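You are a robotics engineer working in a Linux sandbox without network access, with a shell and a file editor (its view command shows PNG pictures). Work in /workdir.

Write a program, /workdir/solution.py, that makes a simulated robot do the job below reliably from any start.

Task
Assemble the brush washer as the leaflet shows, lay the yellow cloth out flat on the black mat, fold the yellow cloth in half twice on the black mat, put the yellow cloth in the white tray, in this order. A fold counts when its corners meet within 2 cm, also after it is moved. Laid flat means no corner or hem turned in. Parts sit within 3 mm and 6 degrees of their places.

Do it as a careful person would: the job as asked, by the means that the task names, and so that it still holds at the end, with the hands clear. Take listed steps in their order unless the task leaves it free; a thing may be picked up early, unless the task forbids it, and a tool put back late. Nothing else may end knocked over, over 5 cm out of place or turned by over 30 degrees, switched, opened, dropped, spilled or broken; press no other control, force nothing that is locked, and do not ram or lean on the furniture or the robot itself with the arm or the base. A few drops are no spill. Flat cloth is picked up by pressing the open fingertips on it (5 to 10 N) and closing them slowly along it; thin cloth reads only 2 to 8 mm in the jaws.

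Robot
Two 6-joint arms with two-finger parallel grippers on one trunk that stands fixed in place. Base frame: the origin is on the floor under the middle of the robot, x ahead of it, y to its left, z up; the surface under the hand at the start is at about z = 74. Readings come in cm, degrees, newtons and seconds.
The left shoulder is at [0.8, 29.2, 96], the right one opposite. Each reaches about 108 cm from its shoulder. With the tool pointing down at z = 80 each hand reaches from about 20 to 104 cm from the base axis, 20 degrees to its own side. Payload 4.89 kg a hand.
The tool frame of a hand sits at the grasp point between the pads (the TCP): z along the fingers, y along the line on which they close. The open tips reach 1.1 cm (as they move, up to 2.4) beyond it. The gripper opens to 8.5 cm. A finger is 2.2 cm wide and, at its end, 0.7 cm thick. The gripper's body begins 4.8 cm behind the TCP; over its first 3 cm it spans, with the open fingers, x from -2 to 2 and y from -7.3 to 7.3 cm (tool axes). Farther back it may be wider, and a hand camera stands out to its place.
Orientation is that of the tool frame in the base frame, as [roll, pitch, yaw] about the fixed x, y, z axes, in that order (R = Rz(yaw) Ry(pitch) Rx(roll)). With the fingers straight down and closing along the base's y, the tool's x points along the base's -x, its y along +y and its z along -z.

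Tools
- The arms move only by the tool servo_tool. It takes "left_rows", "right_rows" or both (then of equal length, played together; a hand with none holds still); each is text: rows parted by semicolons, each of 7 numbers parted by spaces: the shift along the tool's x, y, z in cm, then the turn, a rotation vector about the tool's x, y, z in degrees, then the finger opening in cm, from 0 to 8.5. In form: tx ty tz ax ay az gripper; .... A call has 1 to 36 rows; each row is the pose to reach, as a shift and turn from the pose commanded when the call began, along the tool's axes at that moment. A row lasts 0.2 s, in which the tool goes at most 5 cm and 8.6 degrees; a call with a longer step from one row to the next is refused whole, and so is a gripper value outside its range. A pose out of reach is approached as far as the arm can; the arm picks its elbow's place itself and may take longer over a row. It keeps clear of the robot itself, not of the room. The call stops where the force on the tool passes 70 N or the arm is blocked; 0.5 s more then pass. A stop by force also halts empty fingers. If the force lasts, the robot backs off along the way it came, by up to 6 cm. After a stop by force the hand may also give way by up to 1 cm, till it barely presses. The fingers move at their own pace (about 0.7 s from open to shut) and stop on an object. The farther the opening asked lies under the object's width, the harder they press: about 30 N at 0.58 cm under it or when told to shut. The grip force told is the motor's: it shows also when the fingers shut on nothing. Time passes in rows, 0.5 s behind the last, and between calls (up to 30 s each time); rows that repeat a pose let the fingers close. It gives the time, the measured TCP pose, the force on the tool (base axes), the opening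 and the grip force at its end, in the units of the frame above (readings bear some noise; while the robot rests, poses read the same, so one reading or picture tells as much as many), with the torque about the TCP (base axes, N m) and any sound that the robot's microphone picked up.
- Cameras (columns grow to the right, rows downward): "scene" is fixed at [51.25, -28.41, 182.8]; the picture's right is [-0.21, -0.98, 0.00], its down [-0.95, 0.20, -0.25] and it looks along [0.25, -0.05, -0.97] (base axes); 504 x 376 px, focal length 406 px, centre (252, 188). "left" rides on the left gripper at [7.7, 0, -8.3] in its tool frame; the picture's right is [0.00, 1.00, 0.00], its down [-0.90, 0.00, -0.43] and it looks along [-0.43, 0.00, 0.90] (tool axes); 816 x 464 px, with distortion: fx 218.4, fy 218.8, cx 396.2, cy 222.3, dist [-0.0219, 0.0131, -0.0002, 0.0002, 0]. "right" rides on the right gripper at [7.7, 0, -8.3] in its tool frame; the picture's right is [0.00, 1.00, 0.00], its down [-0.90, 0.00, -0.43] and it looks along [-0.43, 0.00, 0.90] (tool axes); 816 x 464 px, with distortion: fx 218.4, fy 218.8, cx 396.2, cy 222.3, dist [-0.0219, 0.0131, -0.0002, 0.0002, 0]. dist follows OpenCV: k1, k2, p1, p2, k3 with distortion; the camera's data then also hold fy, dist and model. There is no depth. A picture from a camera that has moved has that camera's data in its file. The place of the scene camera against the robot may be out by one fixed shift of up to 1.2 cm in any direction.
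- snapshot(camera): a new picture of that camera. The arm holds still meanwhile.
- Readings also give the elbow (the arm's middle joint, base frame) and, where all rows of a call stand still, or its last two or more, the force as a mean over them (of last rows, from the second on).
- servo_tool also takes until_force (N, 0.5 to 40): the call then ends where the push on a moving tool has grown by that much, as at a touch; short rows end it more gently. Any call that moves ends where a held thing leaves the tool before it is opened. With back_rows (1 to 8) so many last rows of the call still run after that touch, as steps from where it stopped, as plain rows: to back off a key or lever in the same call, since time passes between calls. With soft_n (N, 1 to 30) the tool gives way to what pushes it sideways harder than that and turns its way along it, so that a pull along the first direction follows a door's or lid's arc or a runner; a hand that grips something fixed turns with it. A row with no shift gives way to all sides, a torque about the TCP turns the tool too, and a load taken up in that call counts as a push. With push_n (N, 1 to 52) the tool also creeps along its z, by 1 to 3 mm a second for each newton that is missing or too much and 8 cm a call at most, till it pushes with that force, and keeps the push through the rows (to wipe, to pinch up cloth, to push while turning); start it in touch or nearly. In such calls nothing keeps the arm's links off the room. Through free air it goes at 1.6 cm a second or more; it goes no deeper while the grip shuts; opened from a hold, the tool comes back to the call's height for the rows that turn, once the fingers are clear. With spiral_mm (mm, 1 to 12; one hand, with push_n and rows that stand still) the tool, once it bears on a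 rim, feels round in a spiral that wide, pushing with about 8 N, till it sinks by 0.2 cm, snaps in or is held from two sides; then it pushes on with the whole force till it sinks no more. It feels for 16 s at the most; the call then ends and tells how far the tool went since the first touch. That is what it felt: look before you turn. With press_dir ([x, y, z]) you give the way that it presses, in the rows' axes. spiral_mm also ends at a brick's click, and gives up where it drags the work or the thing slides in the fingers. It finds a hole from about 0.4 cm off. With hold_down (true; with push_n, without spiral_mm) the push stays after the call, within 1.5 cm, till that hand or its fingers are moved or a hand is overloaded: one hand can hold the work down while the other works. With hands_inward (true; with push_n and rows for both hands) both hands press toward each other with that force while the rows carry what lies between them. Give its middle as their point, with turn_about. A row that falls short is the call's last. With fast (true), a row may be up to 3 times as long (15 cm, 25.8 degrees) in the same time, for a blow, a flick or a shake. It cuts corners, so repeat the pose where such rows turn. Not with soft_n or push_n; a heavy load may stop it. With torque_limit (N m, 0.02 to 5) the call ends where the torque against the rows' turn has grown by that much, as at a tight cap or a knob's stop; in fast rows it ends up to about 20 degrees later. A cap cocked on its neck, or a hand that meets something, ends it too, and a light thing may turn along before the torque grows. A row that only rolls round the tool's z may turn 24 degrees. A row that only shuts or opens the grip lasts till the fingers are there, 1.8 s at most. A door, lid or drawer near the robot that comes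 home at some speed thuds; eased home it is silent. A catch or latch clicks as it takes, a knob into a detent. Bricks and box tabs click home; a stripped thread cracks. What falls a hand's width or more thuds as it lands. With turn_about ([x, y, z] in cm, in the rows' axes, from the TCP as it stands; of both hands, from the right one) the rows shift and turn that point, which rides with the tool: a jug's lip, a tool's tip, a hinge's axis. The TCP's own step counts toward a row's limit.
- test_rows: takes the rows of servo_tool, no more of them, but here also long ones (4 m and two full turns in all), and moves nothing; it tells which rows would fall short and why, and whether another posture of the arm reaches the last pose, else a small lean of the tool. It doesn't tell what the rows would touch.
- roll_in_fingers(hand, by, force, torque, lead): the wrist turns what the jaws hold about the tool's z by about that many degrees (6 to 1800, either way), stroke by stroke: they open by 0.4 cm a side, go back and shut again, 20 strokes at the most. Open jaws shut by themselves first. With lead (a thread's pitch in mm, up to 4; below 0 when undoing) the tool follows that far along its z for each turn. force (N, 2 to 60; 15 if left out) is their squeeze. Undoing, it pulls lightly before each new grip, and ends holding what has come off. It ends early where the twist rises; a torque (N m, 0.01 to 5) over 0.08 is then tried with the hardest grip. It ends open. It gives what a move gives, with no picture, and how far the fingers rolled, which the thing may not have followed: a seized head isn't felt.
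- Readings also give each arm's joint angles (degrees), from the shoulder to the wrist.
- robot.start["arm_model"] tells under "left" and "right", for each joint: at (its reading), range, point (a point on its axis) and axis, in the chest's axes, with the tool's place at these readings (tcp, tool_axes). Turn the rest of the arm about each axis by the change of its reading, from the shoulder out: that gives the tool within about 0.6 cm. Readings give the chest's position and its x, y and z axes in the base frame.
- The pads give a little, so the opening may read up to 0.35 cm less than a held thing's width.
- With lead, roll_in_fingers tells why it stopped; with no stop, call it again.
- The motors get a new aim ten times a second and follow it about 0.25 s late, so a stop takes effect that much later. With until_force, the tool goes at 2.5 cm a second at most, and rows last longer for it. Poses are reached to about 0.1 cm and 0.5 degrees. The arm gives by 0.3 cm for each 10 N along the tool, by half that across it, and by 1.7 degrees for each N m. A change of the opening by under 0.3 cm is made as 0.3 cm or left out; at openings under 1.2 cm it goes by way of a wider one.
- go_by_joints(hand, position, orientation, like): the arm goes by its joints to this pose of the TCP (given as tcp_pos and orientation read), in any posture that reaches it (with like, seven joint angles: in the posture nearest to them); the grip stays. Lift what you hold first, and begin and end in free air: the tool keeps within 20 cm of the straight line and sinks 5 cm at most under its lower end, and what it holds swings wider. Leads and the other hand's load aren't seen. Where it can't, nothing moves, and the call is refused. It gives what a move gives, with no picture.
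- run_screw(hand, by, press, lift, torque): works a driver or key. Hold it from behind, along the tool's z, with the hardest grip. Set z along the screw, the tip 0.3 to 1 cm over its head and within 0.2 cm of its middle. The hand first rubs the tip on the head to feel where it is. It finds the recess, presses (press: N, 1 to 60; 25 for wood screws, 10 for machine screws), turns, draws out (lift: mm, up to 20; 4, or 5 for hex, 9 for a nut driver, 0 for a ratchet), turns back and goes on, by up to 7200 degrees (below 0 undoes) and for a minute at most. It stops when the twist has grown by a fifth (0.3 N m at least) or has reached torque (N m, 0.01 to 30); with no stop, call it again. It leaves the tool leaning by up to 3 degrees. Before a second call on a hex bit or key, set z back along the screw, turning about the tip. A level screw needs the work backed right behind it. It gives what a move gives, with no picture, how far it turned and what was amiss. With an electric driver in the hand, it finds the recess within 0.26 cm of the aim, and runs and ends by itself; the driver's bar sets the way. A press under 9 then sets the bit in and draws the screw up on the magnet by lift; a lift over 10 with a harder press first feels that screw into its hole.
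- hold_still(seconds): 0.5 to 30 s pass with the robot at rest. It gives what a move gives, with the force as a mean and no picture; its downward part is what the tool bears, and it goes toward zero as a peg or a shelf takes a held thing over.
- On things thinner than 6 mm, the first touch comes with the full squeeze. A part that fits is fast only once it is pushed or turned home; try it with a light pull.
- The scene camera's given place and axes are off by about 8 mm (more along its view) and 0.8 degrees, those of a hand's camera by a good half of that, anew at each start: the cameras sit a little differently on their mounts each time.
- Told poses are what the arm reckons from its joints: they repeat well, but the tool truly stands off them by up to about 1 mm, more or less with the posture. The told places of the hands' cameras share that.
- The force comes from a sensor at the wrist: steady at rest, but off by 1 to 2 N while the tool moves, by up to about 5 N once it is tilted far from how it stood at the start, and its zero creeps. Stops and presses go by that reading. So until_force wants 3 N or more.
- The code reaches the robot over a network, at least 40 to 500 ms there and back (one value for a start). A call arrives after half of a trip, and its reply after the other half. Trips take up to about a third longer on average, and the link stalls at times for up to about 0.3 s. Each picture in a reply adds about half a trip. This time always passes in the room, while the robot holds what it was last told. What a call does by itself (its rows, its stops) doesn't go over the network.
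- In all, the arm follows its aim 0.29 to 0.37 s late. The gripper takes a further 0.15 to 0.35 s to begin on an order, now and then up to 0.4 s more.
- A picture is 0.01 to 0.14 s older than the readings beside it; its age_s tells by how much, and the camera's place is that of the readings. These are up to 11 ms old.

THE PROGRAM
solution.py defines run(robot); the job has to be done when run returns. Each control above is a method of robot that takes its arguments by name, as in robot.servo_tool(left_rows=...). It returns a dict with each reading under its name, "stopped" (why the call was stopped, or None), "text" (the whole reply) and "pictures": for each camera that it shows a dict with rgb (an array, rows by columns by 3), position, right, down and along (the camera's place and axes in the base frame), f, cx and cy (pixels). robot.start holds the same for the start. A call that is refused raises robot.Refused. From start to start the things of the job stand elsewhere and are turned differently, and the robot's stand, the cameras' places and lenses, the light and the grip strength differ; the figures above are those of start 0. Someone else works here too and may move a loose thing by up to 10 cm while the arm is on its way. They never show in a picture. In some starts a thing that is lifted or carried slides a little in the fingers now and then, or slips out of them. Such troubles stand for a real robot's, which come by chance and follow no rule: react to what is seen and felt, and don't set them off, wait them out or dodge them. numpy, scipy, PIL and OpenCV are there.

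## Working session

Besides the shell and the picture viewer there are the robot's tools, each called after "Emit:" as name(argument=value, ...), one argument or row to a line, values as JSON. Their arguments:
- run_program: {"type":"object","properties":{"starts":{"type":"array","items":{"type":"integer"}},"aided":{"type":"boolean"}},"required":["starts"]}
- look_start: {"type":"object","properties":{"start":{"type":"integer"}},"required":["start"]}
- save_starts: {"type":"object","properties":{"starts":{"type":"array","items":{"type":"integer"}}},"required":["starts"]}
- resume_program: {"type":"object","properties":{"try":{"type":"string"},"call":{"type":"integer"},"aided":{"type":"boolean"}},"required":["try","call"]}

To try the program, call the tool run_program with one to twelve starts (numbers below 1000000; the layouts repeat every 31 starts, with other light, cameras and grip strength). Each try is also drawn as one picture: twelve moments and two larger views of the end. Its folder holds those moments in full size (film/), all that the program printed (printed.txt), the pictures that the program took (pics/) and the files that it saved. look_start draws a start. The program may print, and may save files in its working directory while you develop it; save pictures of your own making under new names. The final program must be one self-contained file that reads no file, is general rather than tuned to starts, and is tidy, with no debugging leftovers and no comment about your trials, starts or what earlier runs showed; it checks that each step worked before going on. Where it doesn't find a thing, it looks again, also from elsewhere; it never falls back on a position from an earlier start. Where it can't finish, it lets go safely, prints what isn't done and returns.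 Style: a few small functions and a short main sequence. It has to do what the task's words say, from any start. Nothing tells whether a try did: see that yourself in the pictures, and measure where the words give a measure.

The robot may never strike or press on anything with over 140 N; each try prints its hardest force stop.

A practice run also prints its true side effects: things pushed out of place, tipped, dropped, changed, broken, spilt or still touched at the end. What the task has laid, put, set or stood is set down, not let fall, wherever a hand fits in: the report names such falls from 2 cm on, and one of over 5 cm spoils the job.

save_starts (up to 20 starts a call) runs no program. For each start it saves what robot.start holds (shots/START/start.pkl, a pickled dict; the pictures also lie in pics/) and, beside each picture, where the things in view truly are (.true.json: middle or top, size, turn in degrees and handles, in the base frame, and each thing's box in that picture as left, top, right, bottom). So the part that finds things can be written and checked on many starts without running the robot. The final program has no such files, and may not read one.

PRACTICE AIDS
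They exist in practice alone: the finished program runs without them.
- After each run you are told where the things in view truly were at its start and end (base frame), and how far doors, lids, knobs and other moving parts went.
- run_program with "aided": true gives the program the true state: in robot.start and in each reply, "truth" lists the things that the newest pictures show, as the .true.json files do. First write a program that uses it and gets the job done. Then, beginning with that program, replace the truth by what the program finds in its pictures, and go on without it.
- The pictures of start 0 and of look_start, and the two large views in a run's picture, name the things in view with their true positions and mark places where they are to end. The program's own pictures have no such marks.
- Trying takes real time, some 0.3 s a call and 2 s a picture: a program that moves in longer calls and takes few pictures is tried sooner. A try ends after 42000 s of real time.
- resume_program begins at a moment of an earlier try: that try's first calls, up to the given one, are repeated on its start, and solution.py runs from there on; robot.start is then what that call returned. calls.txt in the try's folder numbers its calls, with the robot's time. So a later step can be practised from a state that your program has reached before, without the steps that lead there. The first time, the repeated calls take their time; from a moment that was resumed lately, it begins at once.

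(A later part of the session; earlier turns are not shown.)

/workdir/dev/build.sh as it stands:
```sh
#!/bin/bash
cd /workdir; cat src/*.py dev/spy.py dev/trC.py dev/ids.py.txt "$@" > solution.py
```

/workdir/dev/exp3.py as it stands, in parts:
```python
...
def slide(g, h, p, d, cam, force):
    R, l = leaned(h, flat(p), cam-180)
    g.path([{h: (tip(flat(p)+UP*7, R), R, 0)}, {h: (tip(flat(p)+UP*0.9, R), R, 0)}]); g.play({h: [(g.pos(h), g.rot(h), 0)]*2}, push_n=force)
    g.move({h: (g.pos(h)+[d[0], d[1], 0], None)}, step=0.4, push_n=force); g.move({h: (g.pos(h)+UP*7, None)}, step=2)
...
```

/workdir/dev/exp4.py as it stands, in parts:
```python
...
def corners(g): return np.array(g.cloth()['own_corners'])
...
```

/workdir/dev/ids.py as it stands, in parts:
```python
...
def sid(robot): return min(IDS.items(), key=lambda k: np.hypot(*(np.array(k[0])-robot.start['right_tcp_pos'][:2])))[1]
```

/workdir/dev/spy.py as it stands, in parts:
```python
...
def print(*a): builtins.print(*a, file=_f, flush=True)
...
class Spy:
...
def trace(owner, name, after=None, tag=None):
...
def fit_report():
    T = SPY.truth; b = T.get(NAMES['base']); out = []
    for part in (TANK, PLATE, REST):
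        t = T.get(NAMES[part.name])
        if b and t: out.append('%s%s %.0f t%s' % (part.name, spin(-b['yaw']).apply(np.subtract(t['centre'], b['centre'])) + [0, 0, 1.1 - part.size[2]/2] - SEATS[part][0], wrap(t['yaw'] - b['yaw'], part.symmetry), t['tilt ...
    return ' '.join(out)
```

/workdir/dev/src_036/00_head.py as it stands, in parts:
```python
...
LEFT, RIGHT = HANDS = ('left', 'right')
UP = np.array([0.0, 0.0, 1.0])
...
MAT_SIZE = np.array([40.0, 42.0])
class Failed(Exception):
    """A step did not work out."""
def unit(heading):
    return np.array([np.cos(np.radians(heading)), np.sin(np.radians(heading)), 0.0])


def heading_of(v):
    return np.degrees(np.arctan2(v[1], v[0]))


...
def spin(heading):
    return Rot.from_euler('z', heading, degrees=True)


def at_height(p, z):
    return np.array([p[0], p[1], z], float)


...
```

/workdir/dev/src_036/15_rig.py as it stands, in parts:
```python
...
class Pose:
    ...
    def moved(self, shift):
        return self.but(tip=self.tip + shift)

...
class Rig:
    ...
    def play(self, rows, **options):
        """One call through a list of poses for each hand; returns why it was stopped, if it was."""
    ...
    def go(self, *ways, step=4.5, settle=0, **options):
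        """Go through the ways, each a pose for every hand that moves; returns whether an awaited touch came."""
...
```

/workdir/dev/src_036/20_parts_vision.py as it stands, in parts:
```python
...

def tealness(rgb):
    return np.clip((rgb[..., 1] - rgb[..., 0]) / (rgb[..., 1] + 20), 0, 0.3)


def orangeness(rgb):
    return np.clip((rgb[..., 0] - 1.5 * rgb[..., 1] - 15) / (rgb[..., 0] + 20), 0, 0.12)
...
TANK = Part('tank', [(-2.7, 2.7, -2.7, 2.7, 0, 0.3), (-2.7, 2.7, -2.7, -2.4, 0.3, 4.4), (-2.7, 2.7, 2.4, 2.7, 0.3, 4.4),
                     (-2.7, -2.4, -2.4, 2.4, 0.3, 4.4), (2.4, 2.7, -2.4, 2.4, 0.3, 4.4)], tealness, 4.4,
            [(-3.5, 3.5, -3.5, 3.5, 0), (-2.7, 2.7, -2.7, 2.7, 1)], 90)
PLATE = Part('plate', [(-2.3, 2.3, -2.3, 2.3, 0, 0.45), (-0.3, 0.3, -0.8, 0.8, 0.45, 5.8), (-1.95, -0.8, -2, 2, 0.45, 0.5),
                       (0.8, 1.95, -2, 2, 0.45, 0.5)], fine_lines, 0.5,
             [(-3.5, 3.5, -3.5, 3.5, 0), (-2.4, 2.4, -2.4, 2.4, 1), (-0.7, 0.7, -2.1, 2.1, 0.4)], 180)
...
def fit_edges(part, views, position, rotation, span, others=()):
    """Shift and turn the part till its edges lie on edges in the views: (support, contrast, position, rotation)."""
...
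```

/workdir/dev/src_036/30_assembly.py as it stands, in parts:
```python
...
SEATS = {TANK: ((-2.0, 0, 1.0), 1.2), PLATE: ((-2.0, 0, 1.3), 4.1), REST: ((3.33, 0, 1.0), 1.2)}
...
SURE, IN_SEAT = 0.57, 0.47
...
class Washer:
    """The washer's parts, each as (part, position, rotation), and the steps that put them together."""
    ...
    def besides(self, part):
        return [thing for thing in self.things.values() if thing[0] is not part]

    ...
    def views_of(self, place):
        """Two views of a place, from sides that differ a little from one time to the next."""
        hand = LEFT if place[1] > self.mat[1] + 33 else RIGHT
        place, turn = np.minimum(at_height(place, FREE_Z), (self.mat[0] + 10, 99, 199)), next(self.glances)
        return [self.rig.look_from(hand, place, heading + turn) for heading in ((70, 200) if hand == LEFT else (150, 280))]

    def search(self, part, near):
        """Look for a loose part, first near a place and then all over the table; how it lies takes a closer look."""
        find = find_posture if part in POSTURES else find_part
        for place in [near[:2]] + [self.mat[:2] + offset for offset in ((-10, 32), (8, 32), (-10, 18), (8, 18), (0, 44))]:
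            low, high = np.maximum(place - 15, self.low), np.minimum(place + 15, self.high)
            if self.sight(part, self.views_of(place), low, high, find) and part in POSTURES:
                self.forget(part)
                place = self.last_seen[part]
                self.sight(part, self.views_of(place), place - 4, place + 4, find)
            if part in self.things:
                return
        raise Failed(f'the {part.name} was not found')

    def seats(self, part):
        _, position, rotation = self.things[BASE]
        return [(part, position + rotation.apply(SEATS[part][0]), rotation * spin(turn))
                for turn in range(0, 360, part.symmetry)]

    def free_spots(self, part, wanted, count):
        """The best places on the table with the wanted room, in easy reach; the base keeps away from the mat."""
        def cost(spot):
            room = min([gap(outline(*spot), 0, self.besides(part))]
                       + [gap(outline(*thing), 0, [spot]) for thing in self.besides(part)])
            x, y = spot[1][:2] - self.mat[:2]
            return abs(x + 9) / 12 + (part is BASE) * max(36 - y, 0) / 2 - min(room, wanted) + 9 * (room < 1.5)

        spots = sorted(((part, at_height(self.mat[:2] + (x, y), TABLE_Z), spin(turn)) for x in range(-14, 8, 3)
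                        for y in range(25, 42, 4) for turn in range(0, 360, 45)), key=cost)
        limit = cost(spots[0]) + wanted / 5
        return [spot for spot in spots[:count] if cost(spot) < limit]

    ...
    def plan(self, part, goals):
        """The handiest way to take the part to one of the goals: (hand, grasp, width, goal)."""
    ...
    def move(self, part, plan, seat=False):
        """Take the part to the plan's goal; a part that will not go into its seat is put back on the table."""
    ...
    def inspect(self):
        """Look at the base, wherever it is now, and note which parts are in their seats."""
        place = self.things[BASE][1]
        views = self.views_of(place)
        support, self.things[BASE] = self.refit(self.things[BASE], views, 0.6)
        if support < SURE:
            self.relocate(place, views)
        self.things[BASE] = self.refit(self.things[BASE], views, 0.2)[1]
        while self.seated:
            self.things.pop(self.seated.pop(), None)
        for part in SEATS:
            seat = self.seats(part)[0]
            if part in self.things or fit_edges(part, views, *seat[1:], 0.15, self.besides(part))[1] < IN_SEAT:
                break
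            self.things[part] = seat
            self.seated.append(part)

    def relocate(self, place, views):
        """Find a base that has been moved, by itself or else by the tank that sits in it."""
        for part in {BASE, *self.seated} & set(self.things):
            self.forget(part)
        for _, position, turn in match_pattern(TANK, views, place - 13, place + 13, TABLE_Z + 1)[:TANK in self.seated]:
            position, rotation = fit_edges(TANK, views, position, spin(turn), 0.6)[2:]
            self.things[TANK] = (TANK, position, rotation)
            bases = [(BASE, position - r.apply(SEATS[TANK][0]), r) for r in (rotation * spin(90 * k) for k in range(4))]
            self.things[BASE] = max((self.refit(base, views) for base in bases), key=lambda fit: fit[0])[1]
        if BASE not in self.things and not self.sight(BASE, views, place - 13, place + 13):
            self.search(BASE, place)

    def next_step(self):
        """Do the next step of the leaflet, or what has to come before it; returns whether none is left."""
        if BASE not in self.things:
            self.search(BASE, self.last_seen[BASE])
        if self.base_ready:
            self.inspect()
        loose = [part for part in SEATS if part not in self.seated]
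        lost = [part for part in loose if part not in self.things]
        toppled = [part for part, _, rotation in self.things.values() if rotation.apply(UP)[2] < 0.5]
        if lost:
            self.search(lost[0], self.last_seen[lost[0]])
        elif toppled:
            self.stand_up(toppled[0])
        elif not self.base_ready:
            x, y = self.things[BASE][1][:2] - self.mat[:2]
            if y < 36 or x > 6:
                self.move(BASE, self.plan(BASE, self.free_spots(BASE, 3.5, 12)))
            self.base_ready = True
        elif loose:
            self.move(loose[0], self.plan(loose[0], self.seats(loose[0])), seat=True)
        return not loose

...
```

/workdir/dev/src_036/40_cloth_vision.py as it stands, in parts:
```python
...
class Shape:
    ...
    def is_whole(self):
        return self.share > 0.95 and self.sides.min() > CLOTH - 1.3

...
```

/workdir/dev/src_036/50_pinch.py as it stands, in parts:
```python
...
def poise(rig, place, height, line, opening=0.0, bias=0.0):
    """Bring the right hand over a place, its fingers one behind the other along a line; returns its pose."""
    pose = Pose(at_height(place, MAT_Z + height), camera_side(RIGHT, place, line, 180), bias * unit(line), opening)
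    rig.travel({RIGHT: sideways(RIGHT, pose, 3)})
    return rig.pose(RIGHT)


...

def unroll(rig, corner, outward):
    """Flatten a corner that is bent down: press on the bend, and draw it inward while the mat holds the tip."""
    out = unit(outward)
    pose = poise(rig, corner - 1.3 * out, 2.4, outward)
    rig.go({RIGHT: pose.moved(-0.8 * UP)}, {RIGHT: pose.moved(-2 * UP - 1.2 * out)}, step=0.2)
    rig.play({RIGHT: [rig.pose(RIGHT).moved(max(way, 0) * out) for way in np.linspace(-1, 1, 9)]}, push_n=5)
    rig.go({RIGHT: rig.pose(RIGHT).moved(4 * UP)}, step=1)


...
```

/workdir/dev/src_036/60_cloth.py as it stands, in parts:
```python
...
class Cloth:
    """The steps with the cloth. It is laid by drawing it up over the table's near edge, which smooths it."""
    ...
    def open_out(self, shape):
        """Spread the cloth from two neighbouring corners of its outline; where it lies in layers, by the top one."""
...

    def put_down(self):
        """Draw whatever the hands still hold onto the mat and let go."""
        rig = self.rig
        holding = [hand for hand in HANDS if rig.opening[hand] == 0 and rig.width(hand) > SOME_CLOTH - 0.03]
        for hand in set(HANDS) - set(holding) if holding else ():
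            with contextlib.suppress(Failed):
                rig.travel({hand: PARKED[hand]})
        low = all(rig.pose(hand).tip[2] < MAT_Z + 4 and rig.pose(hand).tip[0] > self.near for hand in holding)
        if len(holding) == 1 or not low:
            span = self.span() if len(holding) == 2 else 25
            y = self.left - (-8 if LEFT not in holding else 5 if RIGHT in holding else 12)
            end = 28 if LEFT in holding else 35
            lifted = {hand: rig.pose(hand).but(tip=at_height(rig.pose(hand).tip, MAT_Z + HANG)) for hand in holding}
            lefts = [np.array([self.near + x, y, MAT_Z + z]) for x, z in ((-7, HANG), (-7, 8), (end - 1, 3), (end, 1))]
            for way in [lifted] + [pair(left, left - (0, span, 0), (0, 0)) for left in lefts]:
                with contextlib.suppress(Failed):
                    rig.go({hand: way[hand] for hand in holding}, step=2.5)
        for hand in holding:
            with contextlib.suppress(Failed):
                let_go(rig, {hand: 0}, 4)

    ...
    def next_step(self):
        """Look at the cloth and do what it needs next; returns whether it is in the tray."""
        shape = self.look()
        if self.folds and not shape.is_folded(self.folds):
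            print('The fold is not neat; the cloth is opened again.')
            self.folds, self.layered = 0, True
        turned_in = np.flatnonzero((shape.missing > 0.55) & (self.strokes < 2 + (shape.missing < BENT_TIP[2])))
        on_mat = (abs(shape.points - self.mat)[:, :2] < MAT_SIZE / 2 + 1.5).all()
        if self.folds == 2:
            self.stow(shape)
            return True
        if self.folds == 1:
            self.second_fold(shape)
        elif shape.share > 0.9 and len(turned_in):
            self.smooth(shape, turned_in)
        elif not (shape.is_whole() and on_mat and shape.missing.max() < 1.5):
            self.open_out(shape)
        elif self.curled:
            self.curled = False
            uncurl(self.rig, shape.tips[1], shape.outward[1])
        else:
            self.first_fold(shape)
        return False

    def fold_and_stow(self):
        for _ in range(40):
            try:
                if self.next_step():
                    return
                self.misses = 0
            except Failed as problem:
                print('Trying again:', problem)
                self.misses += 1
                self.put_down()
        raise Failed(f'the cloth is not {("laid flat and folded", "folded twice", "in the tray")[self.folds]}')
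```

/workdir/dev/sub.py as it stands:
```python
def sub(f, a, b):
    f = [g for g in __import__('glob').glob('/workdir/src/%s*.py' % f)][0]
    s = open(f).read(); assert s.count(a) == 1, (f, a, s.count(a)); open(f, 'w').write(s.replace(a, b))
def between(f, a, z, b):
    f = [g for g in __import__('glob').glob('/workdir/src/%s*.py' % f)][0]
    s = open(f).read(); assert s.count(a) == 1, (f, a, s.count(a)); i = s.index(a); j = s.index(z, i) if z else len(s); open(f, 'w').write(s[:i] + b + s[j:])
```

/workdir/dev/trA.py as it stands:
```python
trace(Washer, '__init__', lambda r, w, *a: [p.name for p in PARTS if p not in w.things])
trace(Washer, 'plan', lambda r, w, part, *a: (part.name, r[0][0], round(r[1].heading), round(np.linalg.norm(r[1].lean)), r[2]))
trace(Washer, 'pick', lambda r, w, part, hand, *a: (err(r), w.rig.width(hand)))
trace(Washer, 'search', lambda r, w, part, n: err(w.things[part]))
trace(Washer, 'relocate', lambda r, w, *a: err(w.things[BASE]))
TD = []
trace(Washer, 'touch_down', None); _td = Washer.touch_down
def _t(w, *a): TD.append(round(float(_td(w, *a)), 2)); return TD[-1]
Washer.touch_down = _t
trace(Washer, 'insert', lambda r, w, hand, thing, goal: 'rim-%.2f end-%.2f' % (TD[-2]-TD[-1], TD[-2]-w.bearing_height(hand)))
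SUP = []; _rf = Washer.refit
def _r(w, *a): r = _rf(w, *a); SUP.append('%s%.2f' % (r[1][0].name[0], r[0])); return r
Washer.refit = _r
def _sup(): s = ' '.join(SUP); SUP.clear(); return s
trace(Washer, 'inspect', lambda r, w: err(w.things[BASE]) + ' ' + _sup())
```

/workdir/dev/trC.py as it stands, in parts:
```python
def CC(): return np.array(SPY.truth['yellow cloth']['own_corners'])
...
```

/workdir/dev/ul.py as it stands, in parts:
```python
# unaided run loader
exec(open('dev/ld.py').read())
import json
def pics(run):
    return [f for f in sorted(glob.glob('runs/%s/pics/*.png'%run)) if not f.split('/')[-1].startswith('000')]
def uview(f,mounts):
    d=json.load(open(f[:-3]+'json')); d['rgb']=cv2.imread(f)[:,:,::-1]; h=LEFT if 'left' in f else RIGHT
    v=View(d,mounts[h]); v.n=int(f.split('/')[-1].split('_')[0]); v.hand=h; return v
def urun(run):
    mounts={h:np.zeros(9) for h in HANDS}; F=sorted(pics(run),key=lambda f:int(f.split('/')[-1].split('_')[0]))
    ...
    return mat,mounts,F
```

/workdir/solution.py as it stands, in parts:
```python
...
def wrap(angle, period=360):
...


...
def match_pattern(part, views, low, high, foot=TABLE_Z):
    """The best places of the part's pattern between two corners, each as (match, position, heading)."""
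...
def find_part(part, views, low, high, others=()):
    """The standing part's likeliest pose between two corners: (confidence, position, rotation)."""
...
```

```bash
cd /workdir; python3 - <<'E'
exec(open('dev/sub.py').read())
sub('20','''def tealness(rgb):
    return np.clip((rgb[..., 1] - rgb[..., 0]) / (rgb[..., 1] + 20), 0, 0.3)
''','''def tealness(rgb):
    """How teal the picture is; what a teal rim encloses counts as teal too."""
    teal = np.clip((rgb[..., 1] - rgb[..., 0]) / (rgb[..., 1] + 20), 0, 0.3)
    return cv2.morphologyEx(teal, cv2.MORPH_CLOSE, np.ones((25, 25)))
''')
sub('30','''            if part in self.things:
                return
        raise Failed(f'the {part.name} was not found')
''','''            if part in self.things:
                return
        self.misses[part] += 1
        raise Failed(f'the {part.name} was not found')
''')
sub('30','''    def free_spots(self, part, wanted, count):''','''    def goals(self, part):
        """The part's seats; a tank that may have the plate in it has to go in with the plate the right way round."""
        if part is not TANK or PLATE in self.things:
            return self.seats(part)
        _, position, rotation = self.things[TANK]
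        views, floor = self.views_of(position), position + 0.3 * UP
        contrasts = [fit_edges(PLATE, views, floor, rotation * spin(turn), 0.15, self.besides(PLATE))[1] for turn in (0, 90)]
        return self.seats(TANK)[np.argmax(contrasts)::2]

    def free_spots(self, part, wanted, count):''')
between('30','''        for part in SEATS:
            seat = self.seats(part)[0]''','''
    def relocate(''','''        for part in SEATS:
            seat = self.seats(part)[0]
            possible = part not in self.things and (part is not PLATE or TANK in self.seated)
            if possible and fit_edges(part, views, *seat[1:], 0.15, self.besides(part))[1] > IN_SEAT:
                self.things[part] = seat
                self.seated.append(part)
''')
sub('30','''        lost = [part for part in loose if part not in self.things]
''','''        lost = [part for part in loose if part not in self.things and (part is loose[0] or not self.misses[part])]
''')
sub('30','self.plan(loose[0], self.seats(loose[0]))','self.plan(loose[0], self.goals(loose[0]))')
sub('50','''def unroll(rig, corner, outward):''','''def slide(rig, place, shift):
    """Press on the flat cloth and draw all of it along the mat."""
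    pose = poise(rig, place, 1.2, heading_of(shift) + 90)
    rig.play({RIGHT: [pose] * 5}, push_n=5)
    rig.play({RIGHT: [rig.pose(RIGHT).moved(share * shift) for share in np.linspace(0, 1, 16)]}, push_n=5)
    rig.go({RIGHT: rig.pose(RIGHT).moved(4 * UP)}, step=1)


def unroll(rig, corner, outward):''')
sub('60','''    def put_down(self):''','''    def draw_in(self, shape):
        """Slide a flat cloth that lies over the mat's edge back toward the mat's near left corner."""
        low, high = shape.points.min(0), shape.points.max(0)
        room = np.maximum((MAT_SIZE - (high - low)[:2]) / 2 - 2.5, 0)
        shift = at_height(self.mat[:2] + room * (-1, 1) - (low + high)[:2] / 2, 0)
        slide(self.rig, shape.corners.mean(0) + 10 * unit(heading_of(shift)), shift)

    def put_down(self):''')
sub('60','''        on_mat = (abs(shape.points - self.mat)[:, :2] < MAT_SIZE / 2 + 1.5).all()
''','')
sub('60','''        elif not (shape.is_whole() and on_mat and shape.missing.max() < 1.5):
            self.open_out(shape)
''','''        elif not (shape.is_whole() and abs(shape.turn) < 20 and shape.missing.max() < 1.5):
            self.open_out(shape)
        elif (abs(shape.points - self.mat)[:, :2] > MAT_SIZE / 2).any():
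            self.draw_in(shape)
''')
sub('60','for _ in range(40):','for _ in range(60):')
E
cat dev/expL.py; sed -n 1,200p dev/mock3.py; cat dev/t_top5.py; cat dev/t_parts.py
```

```text
_run = run
def run(robot):
    global SPY; SPY = Spy(robot)
    try: _run(SPY)
    except Exception: print('CRASH', traceback.format_exc()[-600:])
exec(open('/workdir/dev/mock2.py').read().split("if __name__")[0])
import cv2,os
sil0=S.silhouette; CL=S.View.clear
def real(f,centre):
    d=pickle.load(open(f,'rb')); d['rgb']=cv2.imread(f[:-3]+'jpg')[:,:,::-1]; return sil0(S.View(d,d['mount']),centre,28)
for k in sys.argv[1:]:
    m=setup(k); mat=np.array(m.T['black mat']['top']); st={'n':0}; tray=np.array(m.T['white tray']['centre'])-mat
    if hasattr(S,'Washer'): S.Washer.assemble=lambda w:0
    def rect(x0,x1,y0,y1):
        c=np.array([[x0,y0,0],[x1,y0,0],[x1,y1,0],[x0,y1,0]],float)+mat; return np.vstack([np.linspace(c[i],c[(i+1)%4],300) for i in range(4)])
    F=sorted(glob.glob('/workdir/runs/011_start%s/*look_r.pkl'%k))
    sq=rect(-17.5,11.8,-10.3,19); cut=sq[(sq-mat)@S.unit(45)<20.3]; pk=rect(-18,-3,2,17); strip=rect(-17.5,-3,-11.8,17.5)
    once=[cut]+[sq]*int(os.environ.get('SQ',2))+[strip]+[pk]*int(os.environ.get('PK',3))
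    seq=[real(f,mat+(-3,2,0)) for f in F[:2]]+[rect(-18,8,-7,18)]+once+[rect(tray[0]-7.5,tray[0]+7.5,tray[1]-7.5,tray[1]+7.5)]
    def sil(view,centre,reach,z=0):
        if reach==28: st['n']+=1; st['P']=seq[min(st['n']-1,len(seq)-1)]
        if reach==19: return rect(-15,0,-10,16)
        return st['P']
    S.silhouette=sil; S.View.clear=lambda v,uv,m=2: np.ones(1,bool) if m==6 else CL(v,uv,m); m.held=0.4; S.print('== start',k); S.run(m); S.print('time',round(m.t))
exec(open('/workdir/dev/ld.py').read())
from multiprocessing import Pool
def job(a):
    fs,part=a; part={'r':REST,'t':TANK}[part]; V=[load(f) for f in fs]; T=V[-1].d['truth']; t=T.get(N[part.name])
    others=[true(V[-1],p) for p in PARTS if p is not part and T[N[p.name]]['tilt']<5]
    seen=[int(v.clear(v.pixels(np.array(t['centre'])))) for v in V]; place=np.array(t['centre']); t0=time.time()
    c,p,r=find_posture(part,V,place[:2]-12,np.minimum(place[:2]+12,(100,21)),others)
    if p is None: return '%s none seen%s'%(fs[0][14:-12],seen)
    return '%s %s seen%s z%.1f tilt%.0f conf %.2f err %s up %s yaw%.0f %.1fs'%(fs[0][5:-12],part.name,''.join(map(str,seen)),t['centre'][2]-74,t['tilt'],c,(p+r.apply([0,0,part.size[2]/2])-place).round(1),r.apply(UP).round(1),t['yaw'],time.time()-t0)
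J=[]
for d,p,ks in (('023_start4','r',(32,34)),('023_start14','r',(28,32,43)),('030_start8','r',(12,14,17,19,118,120,122,124)),('030_start0','r',(12,14,17,19)),('030_start1','r',(12,14)),('030_start9','r',(12,14)),('030_start5','t',(12,14,17,19,22,24))):
    for k in ks:
        fs=[glob.glob('runs/%s/%03d*.jpg'%(d,i))[0] for i in (k,k+1)]
        if all('search' in f for f in fs): J.append((fs,p))
cv2.setNumThreads(1)
with Pool(2) as p: print('\n'.join(p.map(job,J)))
exec(open('/workdir/dev/data6.py').read())
N={'base':'brush washer base','tank':'rinsing tank','plate':'scrubbing plate','rest':'notched brush rest'}
sel=eval(sys.argv[1])
for s in ALL:
    V,views,mat=data(s); out='%2d'%s; t0=time.time()
    oth=[]
    for part in (TANK,REST,BASE,PLATE):
        t=[t for i in sel for t in V[i]['truth'] if t['name']==N[part.name]]
        if not t: out+=' | none'; continue
        t=t[-1]; vs=[views[i] for i in sel]
        sup,q,R=find_part(part,vs,(58,-17),(100,16),oth)
        if q is None: out+=' | lost'; continue
        b=heading_of(R.apply([1,0,0]))
        if sup>0.55: oth.append((part,q,R))
        out+=' | %s %.2f %5.2f %5.2f %4.1f'%(part.name[0],sup,*(q-t['centre'])[:2],wrap(b-t['yaw'],part.symmetry))
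    print(out,'%.1fs'%(time.time()-t0))
```

```bash
cd /workdir; cat > dev/t_teal.py <<'E'
exec(open('dev/ul.py').read())
from multiprocessing import Pool
new=tealness
old=lambda rgb: np.clip((rgb[..., 1] - rgb[..., 0]) / (rgb[..., 1] + 20), 0, 0.3)
def job(run):
    mat,mounts,F=urun(run); vs=[uview(f,mounts) for f in F[4:8]]; low,high=mat[:2]+(-26,10),mat[:2]+(21.5,54); o=run
    for sh in (old,new):
        TANK.shade=sh; m=match_pattern(TANK,vs,low,high)
        c,p,r=find_part(TANK,vs,low,high); o+=' | %.2f %s %.1f tops %s'%(c,p[:2],wrap(heading_of(r.apply(unit(0))),90),np.round([x[0] for x in m[:3]],2))
    return o
cv2.setNumThreads(1)
with Pool(2) as p: print('\n'.join(p.map(job,[d[5:] for d in sorted(glob.glob('runs/036_*'))])))
E
python3 dev/t_teal.py; python3 dev/t_top5.py | grep tank
sed -e 's/once=\[cut\]+/once=[cut,rect(-12,17.3,-4,25.3),rect(-23,6.3,-6,23.3),rect(-10,19.3,-24,5.3)]+/' dev/mock3.py > dev/mock4.py
dev/build.sh dev/trA.py dev/expL.py; SQ=2 PK=3 python3 dev/mock4.py 3 14 22; grep '==\|!!\|Trying\|CRASH\|FAILED\|time' /tmp/mock/log.txt; cp dev/solution_036.py solution.py
```

```text
036_start101 | 0.87 [84.51 -5.44] 28.1 tops [0.8 0.6] | 0.92 [84.51 -5.44] 28.1 tops [0.91]
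036_start102 | 0.86 [91.4   5.63] 22.6 tops [0.8] | 0.87 [91.4   5.63] 22.6 tops [0.82]
036_start108 | 0.90 [87.62 -6.69] -36.9 tops [0.86] | 0.91 [87.62 -6.69] -36.9 tops [0.88]
036_start110 | 0.91 [89.86 -2.66] 5.0 tops [0.86] | 0.91 [89.86 -2.66] 5.0 tops [0.88]
036_start112 | 0.92 [66.45 -6.13] -5.0 tops [0.9] | 0.93 [66.45 -6.13] -5.0 tops [0.92]
036_start114 | 0.90 [76.47 10.66] 44.0 tops [0.89] | 0.92 [76.47 10.66] 44.0 tops [0.94]
036_start116 | 0.91 [78.57  9.75] 20.0 tops [0.91] | 0.93 [78.57  9.75] 20.0 tops [0.93]
036_start118 | 0.91 [79.85 -7.95] -34.0 tops [0.89] | 0.93 [79.85 -7.95] -34.0 tops [0.94]
036_start119 | 0.87 [92.53 -9.9 ] 8.3 tops [0.82] | 0.87 [92.53 -9.92] 8.1 tops [0.83]
036_start123 | 0.84 [98.22  2.16] -44.5 tops [0.76] | 0.84 [98.22  2.16] -44.5 tops [0.75]
036_start93 | 0.76 [74.63 -7.45] -42.4 tops [0.72 0.46] | 0.85 [74.63 -7.45] -42.4 tops [0.91]
036_start94 | 0.85 [84.01  9.65] 5.0 tops [0.81 0.5 ] | 0.90 [84.01  9.65] 5.0 tops [0.91]
030_start5/012_ tank seen11 z2.7 tilt90 conf 0.97 err [ 0.1 -0.   0. ] up [ 1. -0.  0.] yaw0 2.8s
030_start5/014_ tank seen11 z2.7 tilt90 conf 0.96 err [ 0.1 -0.   0. ] up [ 1. -0.  0.] yaw0 2.5s
030_start5/017_ tank seen01 z2.7 tilt90 conf 0.92 err [0.1 0.  0. ] up [ 1. -0.  0.] yaw-1 2.5s
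030_start5/019_ tank seen11 z2.7 tilt90 conf 0.97 err [ 0.1 -0.   0. ] up [ 1. -0.  0.] yaw-1 2.0s
030_start5/022_ tank seen11 z2.7 tilt90 conf 0.95 err [ 0. -0.  0.] up [-0. -1.  0.] yaw-90 2.3s
030_start5/024_ tank seen11 z2.7 tilt90 conf 0.96 err [ 0. -0.  0.] up [ 0. -1.  0.] yaw-90 2.5s
== start 3
time 435
== start 14
time 435
== start 22
time 353
```

```bash
cd /workdir; cat dev/spy.py dev/trA.py dev/trC.py dev/expK.py dev/build.sh
```

```text
# ======== development harness ========
import builtins, pickle, time, traceback
np.set_printoptions(precision=2, suppress=True, linewidth=220)
_f = open('log.txt', 'w')
def print(*a): builtins.print(*a, file=_f, flush=True)
NAMES = {'base': 'brush washer base', 'tank': 'rinsing tank', 'plate': 'scrubbing plate', 'rest': 'notched brush rest', 'tray': 'white tray', 'cloth': 'yellow cloth'}
class Spy:
    def __init__(s, robot):
        s.robot, s.start, s.Refused, s.k, s.n, s.truth, s.tag, s.t, s.rig = robot, robot.start, robot.Refused, 0, 0, {}, 'start', 0, None; s.take(robot.start); s.n = 0
    def take(s, r):
        s.n += 1; s.t = r.get('time_s', s.t)
        for t in r.get('truth', []):
            if 'centre' in t: s.truth[t['name']] = t
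        return r
    def servo_tool(s, **kw):
        r = s.take(s.robot.servo_tool(**kw))
        if 'spiral_mm' in kw: print('   spiral:', r['text'][:0], [l for l in r['text'].split('\n') if 'spiral' in l or 'felt' in l][:2], r['stopped'])
        elif r['stopped'] and 'as was asked' not in r['stopped']: print('   STOP #%d' % s.n, r['stopped'][:110])
        return r
    def snapshot(s, camera):
        r = s.take(s.robot.snapshot(camera=camera)); pic = r['pictures'][camera]; name = '%03d_%s_%s' % (s.k, s.tag, camera[0]); s.k += 1
        cv2.imwrite(name + '.jpg', pic['rgb'][:, :, ::-1], [cv2.IMWRITE_JPEG_QUALITY, 97]); d = {k: v for k, v in pic.items() if k != 'rgb'}
        d.update(truth=dict(s.truth), cloth=s.truth.get('yellow cloth'), mount=s.rig.mounts[camera].copy(), call=s.n, tip=s.rig.pose(camera).tip, readings={k: v for k, v in s.rig.readings.items() if k.startswith(('left', 'right'))})
        pickle.dump(d, open(name + '.pkl', 'wb')); return r
def err(thing):
    t = SPY.truth.get(NAMES[thing[0].name])
    if not t: return thing[0].name + ' ?'
    c = thing[1] + thing[2].apply([0, 0, thing[0].size[2]/2])
    return '%s%s %.1f t%s' % (thing[0].name, c - t['centre'], wrap(heading_of(thing[2].apply(unit(0))) - t['yaw'], thing[0].symmetry), t['tilt'])
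def trace(owner, name, after=None, tag=None):
    f = getattr(owner, name) if owner else globals()[name]
    def g(*a, **k):
        old = SPY.tag; SPY.tag = tag or (name.replace('_', '') if tag is None else old)
        try: r = f(*a, **k)
        except Failed as e: print('#%d t%.0f %s FAILED %s' % (SPY.n, SPY.t, name, str(e)[:120])); raise
        finally: SPY.tag = old
        if after:
            try: print('#%d t%.0f %s' % (SPY.n, SPY.t, name), after(r, *a))
            except Exception: print('trace error', name, traceback.format_exc()[-200:])
        return r
    setattr(owner, name, g) if owner else globals().__setitem__(name, g)
_init = Rig.__init__
def _rig(s, robot): _init(s, robot); SPY.rig = s
Rig.__init__ = _rig
def fit_report():
    T = SPY.truth; b = T.get(NAMES['base']); out = []
    for part in (TANK, PLATE, REST):
        t = T.get(NAMES[part.name])
        if b and t: out.append('%s%s %.0f t%s' % (part.name, spin(-b['yaw']).apply(np.subtract(t['centre'], b['centre'])) + [0, 0, 1.1 - part.size[2]/2] - SEATS[part][0], wrap(t['yaw'] - b['yaw'], part.symmetry), t['tilt']))
    return ' '.join(out)
trace(Washer, '__init__', lambda r, w, *a: [p.name for p in PARTS if p not in w.things])
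trace(Washer, 'plan', lambda r, w, part, *a: (part.name, r[0][0], round(r[1].heading), round(np.linalg.norm(r[1].lean)), r[2]))
trace(Washer, 'pick', lambda r, w, part, hand, *a: (err(r), w.rig.width(hand)))
trace(Washer, 'search', lambda r, w, part, n: err(w.things[part]))
trace(Washer, 'relocate', lambda r, w, *a: err(w.things[BASE]))
TD = []
trace(Washer, 'touch_down', None); _td = Washer.touch_down
def _t(w, *a): TD.append(round(float(_td(w, *a)), 2)); return TD[-1]
Washer.touch_down = _t
trace(Washer, 'insert', lambda r, w, hand, thing, goal: 'rim-%.2f end-%.2f' % (TD[-2]-TD[-1], TD[-2]-w.bearing_height(hand)))
SUP = []; _rf = Washer.refit
def _r(w, *a): r = _rf(w, *a); SUP.append('%s%.2f' % (r[1][0].name[0], r[0])); return r
Washer.refit = _r
def _sup(): s = ' '.join(SUP); SUP.clear(); return s
trace(Washer, 'inspect', lambda r, w: err(w.things[BASE]) + ' ' + _sup())
def CC(): return np.array(SPY.truth['yellow cloth']['own_corners'])
def near_c(rig, h, r=6.5):
    p = rig.pose(h); t = p.rotation.inv().apply(CC() - p.tip); return ' '.join('c%d%s' % (i, (t[i]*[1, 1, -1]).round(1)) for i in np.argsort(np.linalg.norm(t, axis=1)) if np.linalg.norm(t[i]) < r)
def snap(rig, hands, tag):
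    old, SPY.tag = SPY.tag, tag
    for h in hands: rig.look(h)
    SPY.tag = old
LOADS = {}
_load_on = load_on
def load_on(rig, grip, unloaded):
    r = _load_on(rig, grip, unloaded); LOADS.setdefault(grip.hand, []).append('%.2f:%.1f' % (grip.rise, r))
    return r
def _pinched(r, rig, grips):
    snap(rig, grips, 'up'); s = ' | '.join('%s w%.2f %s (%s)' % (h[0], rig.width(h), '' if isinstance(g, Ridge) else near_c(rig, h), LOADS[h][-1]) for h, g in grips.items()); LOADS.clear(); return s
trace(None, 'pinch_once', _pinched, 'pinch')
trace(Cloth, 'fetch', lambda *a: '')
trace(Cloth, 'spread', lambda r, c, g: 'peel' if g[LEFT].layers > 1 else '')
trace(Cloth, 'put_down', lambda *a: '')
def cstate():
    t = SPY.truth['yellow cloth']; C = CC(); D = np.linalg.norm(C[:, None] - C, axis=2); s = 'z %s' % (C[:, 2]-74.2).round(1)
    if D.max() < 15: s += ' SPREAD %.1f xy %.1f x%s y%s' % (D.max(), np.linalg.norm((C[:, None] - C)[..., :2], axis=2).max(), (C - C.mean(0))[:, 0].round(1), (C - C.mean(0))[:, 1].round(1))
    elif t['lies_open'] < 0.62 and np.sort(D, 1)[:, 1].max() < 7: s += ' PAIRS ' + ' '.join('%d-%d%s %.1f' % (i, j, (C[i] - C[j]).round(1), D[i, j]) for i in np.argsort(-C[:, 1]) for j in range(4) if i != j and D[i, j] < 7 and (C[i, 2], i) > (C[j, 2], j))
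    return s
def _look(r, c, *a):
    t = SPY.truth['yellow cloth']; C = CC(); s = 'open %.2f share %.2f' % (t['lies_open'], r.share)
    if r.share > 0.85:
        i = np.linalg.norm(C[None]-r.corners[:, None], axis=2).argmin(1)
        return s + ' sides %s miss %s true %s z %s %s' % (r.sides.round(1), r.missing.round(1), np.array([(r.corners[k]-C[i[k]])@unit(r.outward[k]) for k in range(4)]).round(1), (C[i, 2]-74.2).round(1), i)
    st = cstate(); return s + (' sides %s ' % r.sides.round(1) if 'P' in st else ' ') + st
trace(Cloth, 'look', _look)
trace(Cloth, 'find_tray', lambda r, c: err((TRAY, r[0], spin(r[1]))))
trace(None, 'iron', lambda *a: '', 'iron')
trace(None, 'uncurl', lambda *a: cstate(), 'uncurl')
_tap = tap
def tap(rig, *a):
    C0 = CC(); _tap(rig, *a); snap(rig, [RIGHT], 'tapped'); print('#%d tap moved x%s y%s tipz %.2f' % (SPY.n, (CC() - C0)[:, 0].round(1), (CC() - C0)[:, 1].round(1), rig.pose(RIGHT).tip[2] - MAT_Z))
_let_go = let_go
def let_go(rig, outward, widest, *a, **k):
    loud = np.ptp(CC(), axis=0).max() < 31 and all(rig.width(h) > 0.09 for h in outward) and not k
    if loud: snap(rig, outward, 'laid'); before = cstate()
    _let_go(rig, outward, widest, *a, **k)
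    if loud and 'SPREAD' in before: print('   laid', before)
_fold = Cloth.fold
def fold(c, *a):
    if c.span() < 18: snap(c.rig, [LEFT], 'ridge'); print('#%d ridge w%.2f slack %.1f' % (SPY.n, c.rig.width(LEFT), CLOTH - np.ptp(CC()[:, 1])))
    return _fold(c, *a)
Cloth.fold = fold
trace(Cloth, 'second_fold', None, 'f2')
_next = Cloth.next_step
def next_step(c):
    if not hasattr(c, 't0'): c.t0 = SPY.t
    if SPY.t > c.t0 + 640: print('CAPPED'); return True
    r = _next(c)
    if r:
        print('DONE'); place = CC().mean(0) + (-10, -2, 0); shape = c.look(place)
        grip = Grip(RIGHT, shape.tips[3], shape.outward[3] + 180, 180, 0.6, 3.8, 4); set_down(c.rig, {RIGHT: grip})
        for closed in ((0.4, 0.75, 1.1, 1.1, 1.1), (0.75, 0.4, 0, 0, 0)): stroke(c.rig, {RIGHT: grip}, grip.opening - np.array(closed))
        c.rig.go({RIGHT: c.rig.pose(RIGHT).moved(4 * UP)}, step=1); c.look(place)
    return r
Cloth.next_step = next_step
PUSH = 0; _stow = Cloth.stow
def stow(c, shape):
    global PUSH; PUSH = VAR % 2
    try: _stow(c, shape)
    finally: PUSH = 0
Cloth.stow = stow
_lg2 = let_go
def let_go(rig, outward, widest, **k):
    if PUSH and not k: print('   laid', cstate(), 'PUSH'); k = dict(push_n=5)
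    return _lg2(rig, outward, widest, **k)
_ff = Cloth.first_fold
def first_fold(c, shape):
    if VAR >= 2 and not hasattr(c, 'second'):
        c.second = 1; uncurl(c.rig, shape.tips[2], shape.outward[2]); return
    _ff(c, shape)
Cloth.first_fold = first_fold
trace(None, 'unroll', lambda *a: '', 'unroll')
trace(Washer, 'stand_up', lambda r, w, part: '')
_assemble = Washer.assemble
def assemble(w):
    try: _assemble(w)
    except Failed as e: print('ASSEMBLY FAILED', e)
    except Exception: print('CRASH', traceback.format_exc()[-600:])
    try: print('t%.0f FIT' % SPY.t, fit_report(), 'VAR', VAR)
    except Exception: pass
Washer.assemble = assemble
_fe = fit_edges
def fit_edges(part, views, p, r, span, others=()):
    out = _fe(part, views, p, r, span, others)
    if span == 0.15 and SPY.tag == 'inspect': SUP.append('seat-%s%.2f' % (part.name[0], out[1]))
    return out
_run = run
def run(robot):
    global SPY, VAR; SPY = Spy(robot)
    VAR = {2: 0, 3: 1, 4: 2, 6: 3, 10: 0, 13: 1, 14: 2, 20: 3, 24: 0, 5: 1, 7: 2, 22: 3}.get(sid(robot), 0)
    try: _run(SPY)
    except Exception: print('CRASH', traceback.format_exc()[-600:])
#!/bin/bash
cd /workdir; cat src/*.py dev/spy.py dev/trC.py dev/ids.py.txt "$@" > solution.py
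```

```bash
cd /workdir; cat dev/ids.py.txt | cut -c1-400; cat > dev/expM.py <<'E'
_let = let_go
def iron(rig, start, outward):
    C0 = CC(); pose = poise(rig, start, 1.4, outward, 1.3, 2.6)
    rig.play({RIGHT: [pose] * 4}, push_n=9)
    _let(rig, {RIGHT: outward}, 8.3, push_n=9); SPY.tag = 'iron'; print('#%d t%.0f iron at %.0f' % (SPY.n, SPY.t, outward))
_smooth = Cloth.smooth
def smooth(c, shape, corners):
    C0 = CC().mean(0); print('   smooth', corners, c.strokes); _smooth(c, shape, corners); c.was = C0
Cloth.smooth = smooth
_lk = Cloth.look
def look(c, *a):
    r = _lk(c, *a); print('      mid', (CC().mean(0) - c.mat)[:2].round(1), 'turn %.0f' % r.turn, 'over', (abs(r.points - c.mat)[:, :2].max(0) - MAT_SIZE / 2).round(1)); return r
Cloth.look = look
trace(None, 'slide', lambda r, rig, place, shift: shift, 'slide')
trace(None, 'unroll', lambda *a: '', 'unroll')
_ff = Cloth.first_fold
def first_fold(c, shape):
    c.k = getattr(c, 'k', 0) + 1
    if c.k == 1:
        shift = np.array([(3.0, 4.5, 0), (-3.5, 4, 0), (6, 3.5, 0), (0, 6, 0)][VAR % 4]); print('FORCED'); slide(c.rig, shape.corners.mean(0) + 10 * unit(heading_of(shift)), shift)
    elif c.k == 2 and SPY.t < c.t0 + 190: print('RESPREAD'); c.open_out(shape); c.was_curled = True
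    else: c.t0 = -999
Cloth.first_fold = first_fold
_next = Cloth.next_step
def next_step(c):
    if not hasattr(c, 't0'): c.t0 = SPY.t
    if SPY.t > c.t0 + 290 or VAR >= 8: print('CAPPED'); return True
    c.curled = False
    return _next(c)
Cloth.next_step = next_step
_wn = Washer.next_step
def wnext(w):
    if not hasattr(w, 'done') and len(w.seated) >= 2 + VAR % 2:
        w.done = 1; w.inspect(); keep = dict(w.things); w.things.pop(PLATE); seated, w.seated = list(w.seated), []
        spots = w.free_spots(TANK, 4, 48); w.move(TANK, w.plan(TANK, spots[VAR % 4:] or spots)); print('DISPLACED', w.things[TANK][1]); place = keep[TANK][1]
        w.things, w.seated = keep, seated; w.last_seen[TANK] = w.last_seen[PLATE] = place
    return _wn(w)
Washer.next_step = wnext
trace(Washer, 'goals', lambda r, w, part: (part.name, len(r)))
_assemble = Washer.assemble
def assemble(w):
    if VAR < 8: return
    try: _assemble(w)
    except Failed as e: print('ASSEMBLY FAILED', e)
    except Exception: print('CRASH', traceback.format_exc()[-600:])
    try: print('t%.0f FIT' % SPY.t, fit_report(), 'VAR', VAR)
    except Exception: pass
Washer.assemble = assemble
_fe = fit_edges
def fit_edges(part, views, p, r, span, others=()):
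    out = _fe(part, views, p, r, span, others)
    if span == 0.15 and SPY.tag in ('inspect', 'goals'): SUP.append('seat-%s%.2f' % (part.name[0], out[1]))
    return out
_run = run
def run(robot):
    global SPY, VAR; SPY = Spy(robot)
    VAR = {19: 0, 9: 1, 8: 2, 6: 3, 10: 4, 13: 5, 24: 6, 22: 7, 0: 8, 1: 9, 14: 10, 23: 11}.get(sid(robot), 0)
    try: _run(SPY)
    except Exception: print('CRASH', traceback.format_exc()[-600:])
E
dev/build.sh dev/trA.py dev/expM.py; python3 - <<'E'
import re
s=open('/workdir/dev/mock2.py').read(); print(s[:3500])
E
SQ=5 PK=3 python3 dev/mock4.py 19 9 22; grep '==\|!!\|Trying\|CRASH\|FAILED\|time\|FORCED\|RESP\|slide\|CAPP' /tmp/mock/log.txt
```

```text
IDS = {(55.55, -46.67): 0, (54.51, -36.67): 1, (50.33, -39.41): 2, (47.46, -45.64): 3, (56.71, -42.7): 4, (50.77, -34.02): 5, (55.85, -49.9): 6, (51.98, -31.47): 7, (46.14, -41.3): 8, (45.78, -39.68): 9, (56.0, -43.11): 10, (51.79, -47.34): 11, (51.53, -35.71): 12, (60.54, -41.65): 13, (45.21, -40.57): 14, (54.87, -40.4): 15, (54.32, -34.05): 16, (54.67, -48.61): 17, (60.04, -39.74): 18, (59.01, -
def sid(robot): return min(IDS.items(), key=lambda k: np.hypot(*(np.array(k[0])-robot.start['right_tcp_pos'][:2])))[1]
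STARTS = [2, 3, 4, 6, 10, 13, 14, 20, 21, 24, 25, 30]
# kinematic stand-in with the parts' truth as vision: catches typos, reach and roll limits
import sys,os,pickle,json,glob,numpy as np
from scipy.spatial.transform import Rotation as Rot
sys.path.insert(0,'/workdir'); os.makedirs('/tmp/mock',exist_ok=True); os.chdir('/tmp/mock')
import solution as S
class Refused(Exception): pass
class M:
    Refused=Refused
    def __init__(s,k):
        st=s.start=pickle.load(open('/workdir/shots/%s/start.pkl'%k,'rb')); s.T={}
        for f in glob.glob('/workdir/shots/%s/pics/*.true.json'%k):
            for t in json.load(open(f))['things']: s.T.setdefault(t['name'],t)
        s.T['white tray']['centre']=s.T['white tray'].get('top') or s.T['white tray']['centre']
        s.p={h:np.array(st[h+'_tcp_pos']) for h in('left','right')}; s.R={h:Rot.from_euler('xyz',st[h+'_orientation'],degrees=True) for h in s.p}; s.w={h:8.5 for h in s.p}; s.t=0; s.roll={}; s.held=0.3
    def rep(s):
        r=dict(time_s=s.t,stopped=None,text='',truth=list(s.T.values()))
        for h in s.p: r.update({h+'_tcp_pos':s.p[h].tolist(),h+'_orientation':s.R[h].as_euler('xyz',degrees=True).tolist(),h+'_grip_width':max(s.w[h],s.held),h+'_ft_force':[0,0,0],h+'_moment':[0,0,0]})
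        return r
    def servo_tool(s,**kw):
        for h in s.p:
            if h+'_rows' not in kw: continue
            A=np.array([[float(x) for x in r.split()] for r in kw[h+'_rows'].split(';')]); assert len(A)<=36
            p0,R0=s.p[h],s.R[h]; bad=set()
            for a in A:
                p=p0+R0.apply(a[:3]); R=R0*Rot.from_rotvec(a[3:6],degrees=True); k=3 if kw.get('fast') else 1
                assert np.linalg.norm(p-s.p[h])<=5.001*k and (s.R[h].inv()*R).magnitude()<=np.radians(8.6*k) and 0<=a[6]<=8.5,(h,a)
                e,ro,_=S.arm_at(h,S.Pose.of(p,R,0))
                if e>81.3: bad.add('stretch%.1f@%s'%(e,p.round()))
                if abs(ro)>173 or abs(ro-s.roll.get(h,ro))>90: bad.add('roll')
                s.p[h],s.R[h],s.w[h],s.roll[h]=p,R,a[6],ro
            if bad: S.print('!!',h,bad,s.p[h].round(1),'t',round(s.t))
        s.t+=0.2*len(A)+0.8; return s.rep()
    def snapshot(s,camera): return dict(pictures={camera:s.start['pictures'][camera]})
def setup(k):
    m=M(k); S.Spy.snapshot=lambda s,camera: m.snapshot(camera)
    S.find_mat=lambda v: np.array([*m.T['black mat']['top'][:2],0]); S.calibrate=lambda v,mo,mat: mat
    def fp(part,views,low,high,others=()):
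        t=m.T[S.NAMES[part.name]]; return 0.9,S.at_height(t['centre'],74),S.spin(t['yaw'])
    S.find_part=fp; S.Washer.sight.__defaults__=(fp,); S.find_posture=fp; S.fit_edges=lambda part,views,p,r,*a,**k:(0.9,0.6,p,r); return m
if __name__=='__main__':
    pick=S.Washer.pick
    for k in sys.argv[1:]:
        m=setup(k)
        def pk(w,part,hand,grasp,width): m.held=width; return pick(w,part,hand,grasp,width)
        S.Washer.pick=pk; S.Washer.insert=lambda *a:0; S.print('== start',k); S.run(m); S.print('time',round(m.t))

== start 19
#43 t133 slide [-5.5 -6.8  0. ]
#48 t147 slide [ 5.5 -4.8  0. ]
#53 t162 slide [-7.5 13.2  0. ]
FORCED
#58 t177 slide [3.  4.5 0. ]
RESPREAD
CAPPED
time 225
== start 9
#43 t133 slide [-5.5 -6.8  0. ]
#48 t147 slide [ 5.5 -4.8  0. ]
#53 t162 slide [-7.5 13.2  0. ]
FORCED
#58 t177 slide [-3.5  4.   0. ]
RESPREAD
CAPPED
time 226
== start 22
#43 t133 slide [-5.5 -6.8  0. ]
#48 t147 slide [ 5.5 -4.8  0. ]
#53 t162 slide [-7.5 13.2  0. ]
FORCED
#58 t178 slide [0 6 0]
RESPREAD
CAPPED
time 227
```

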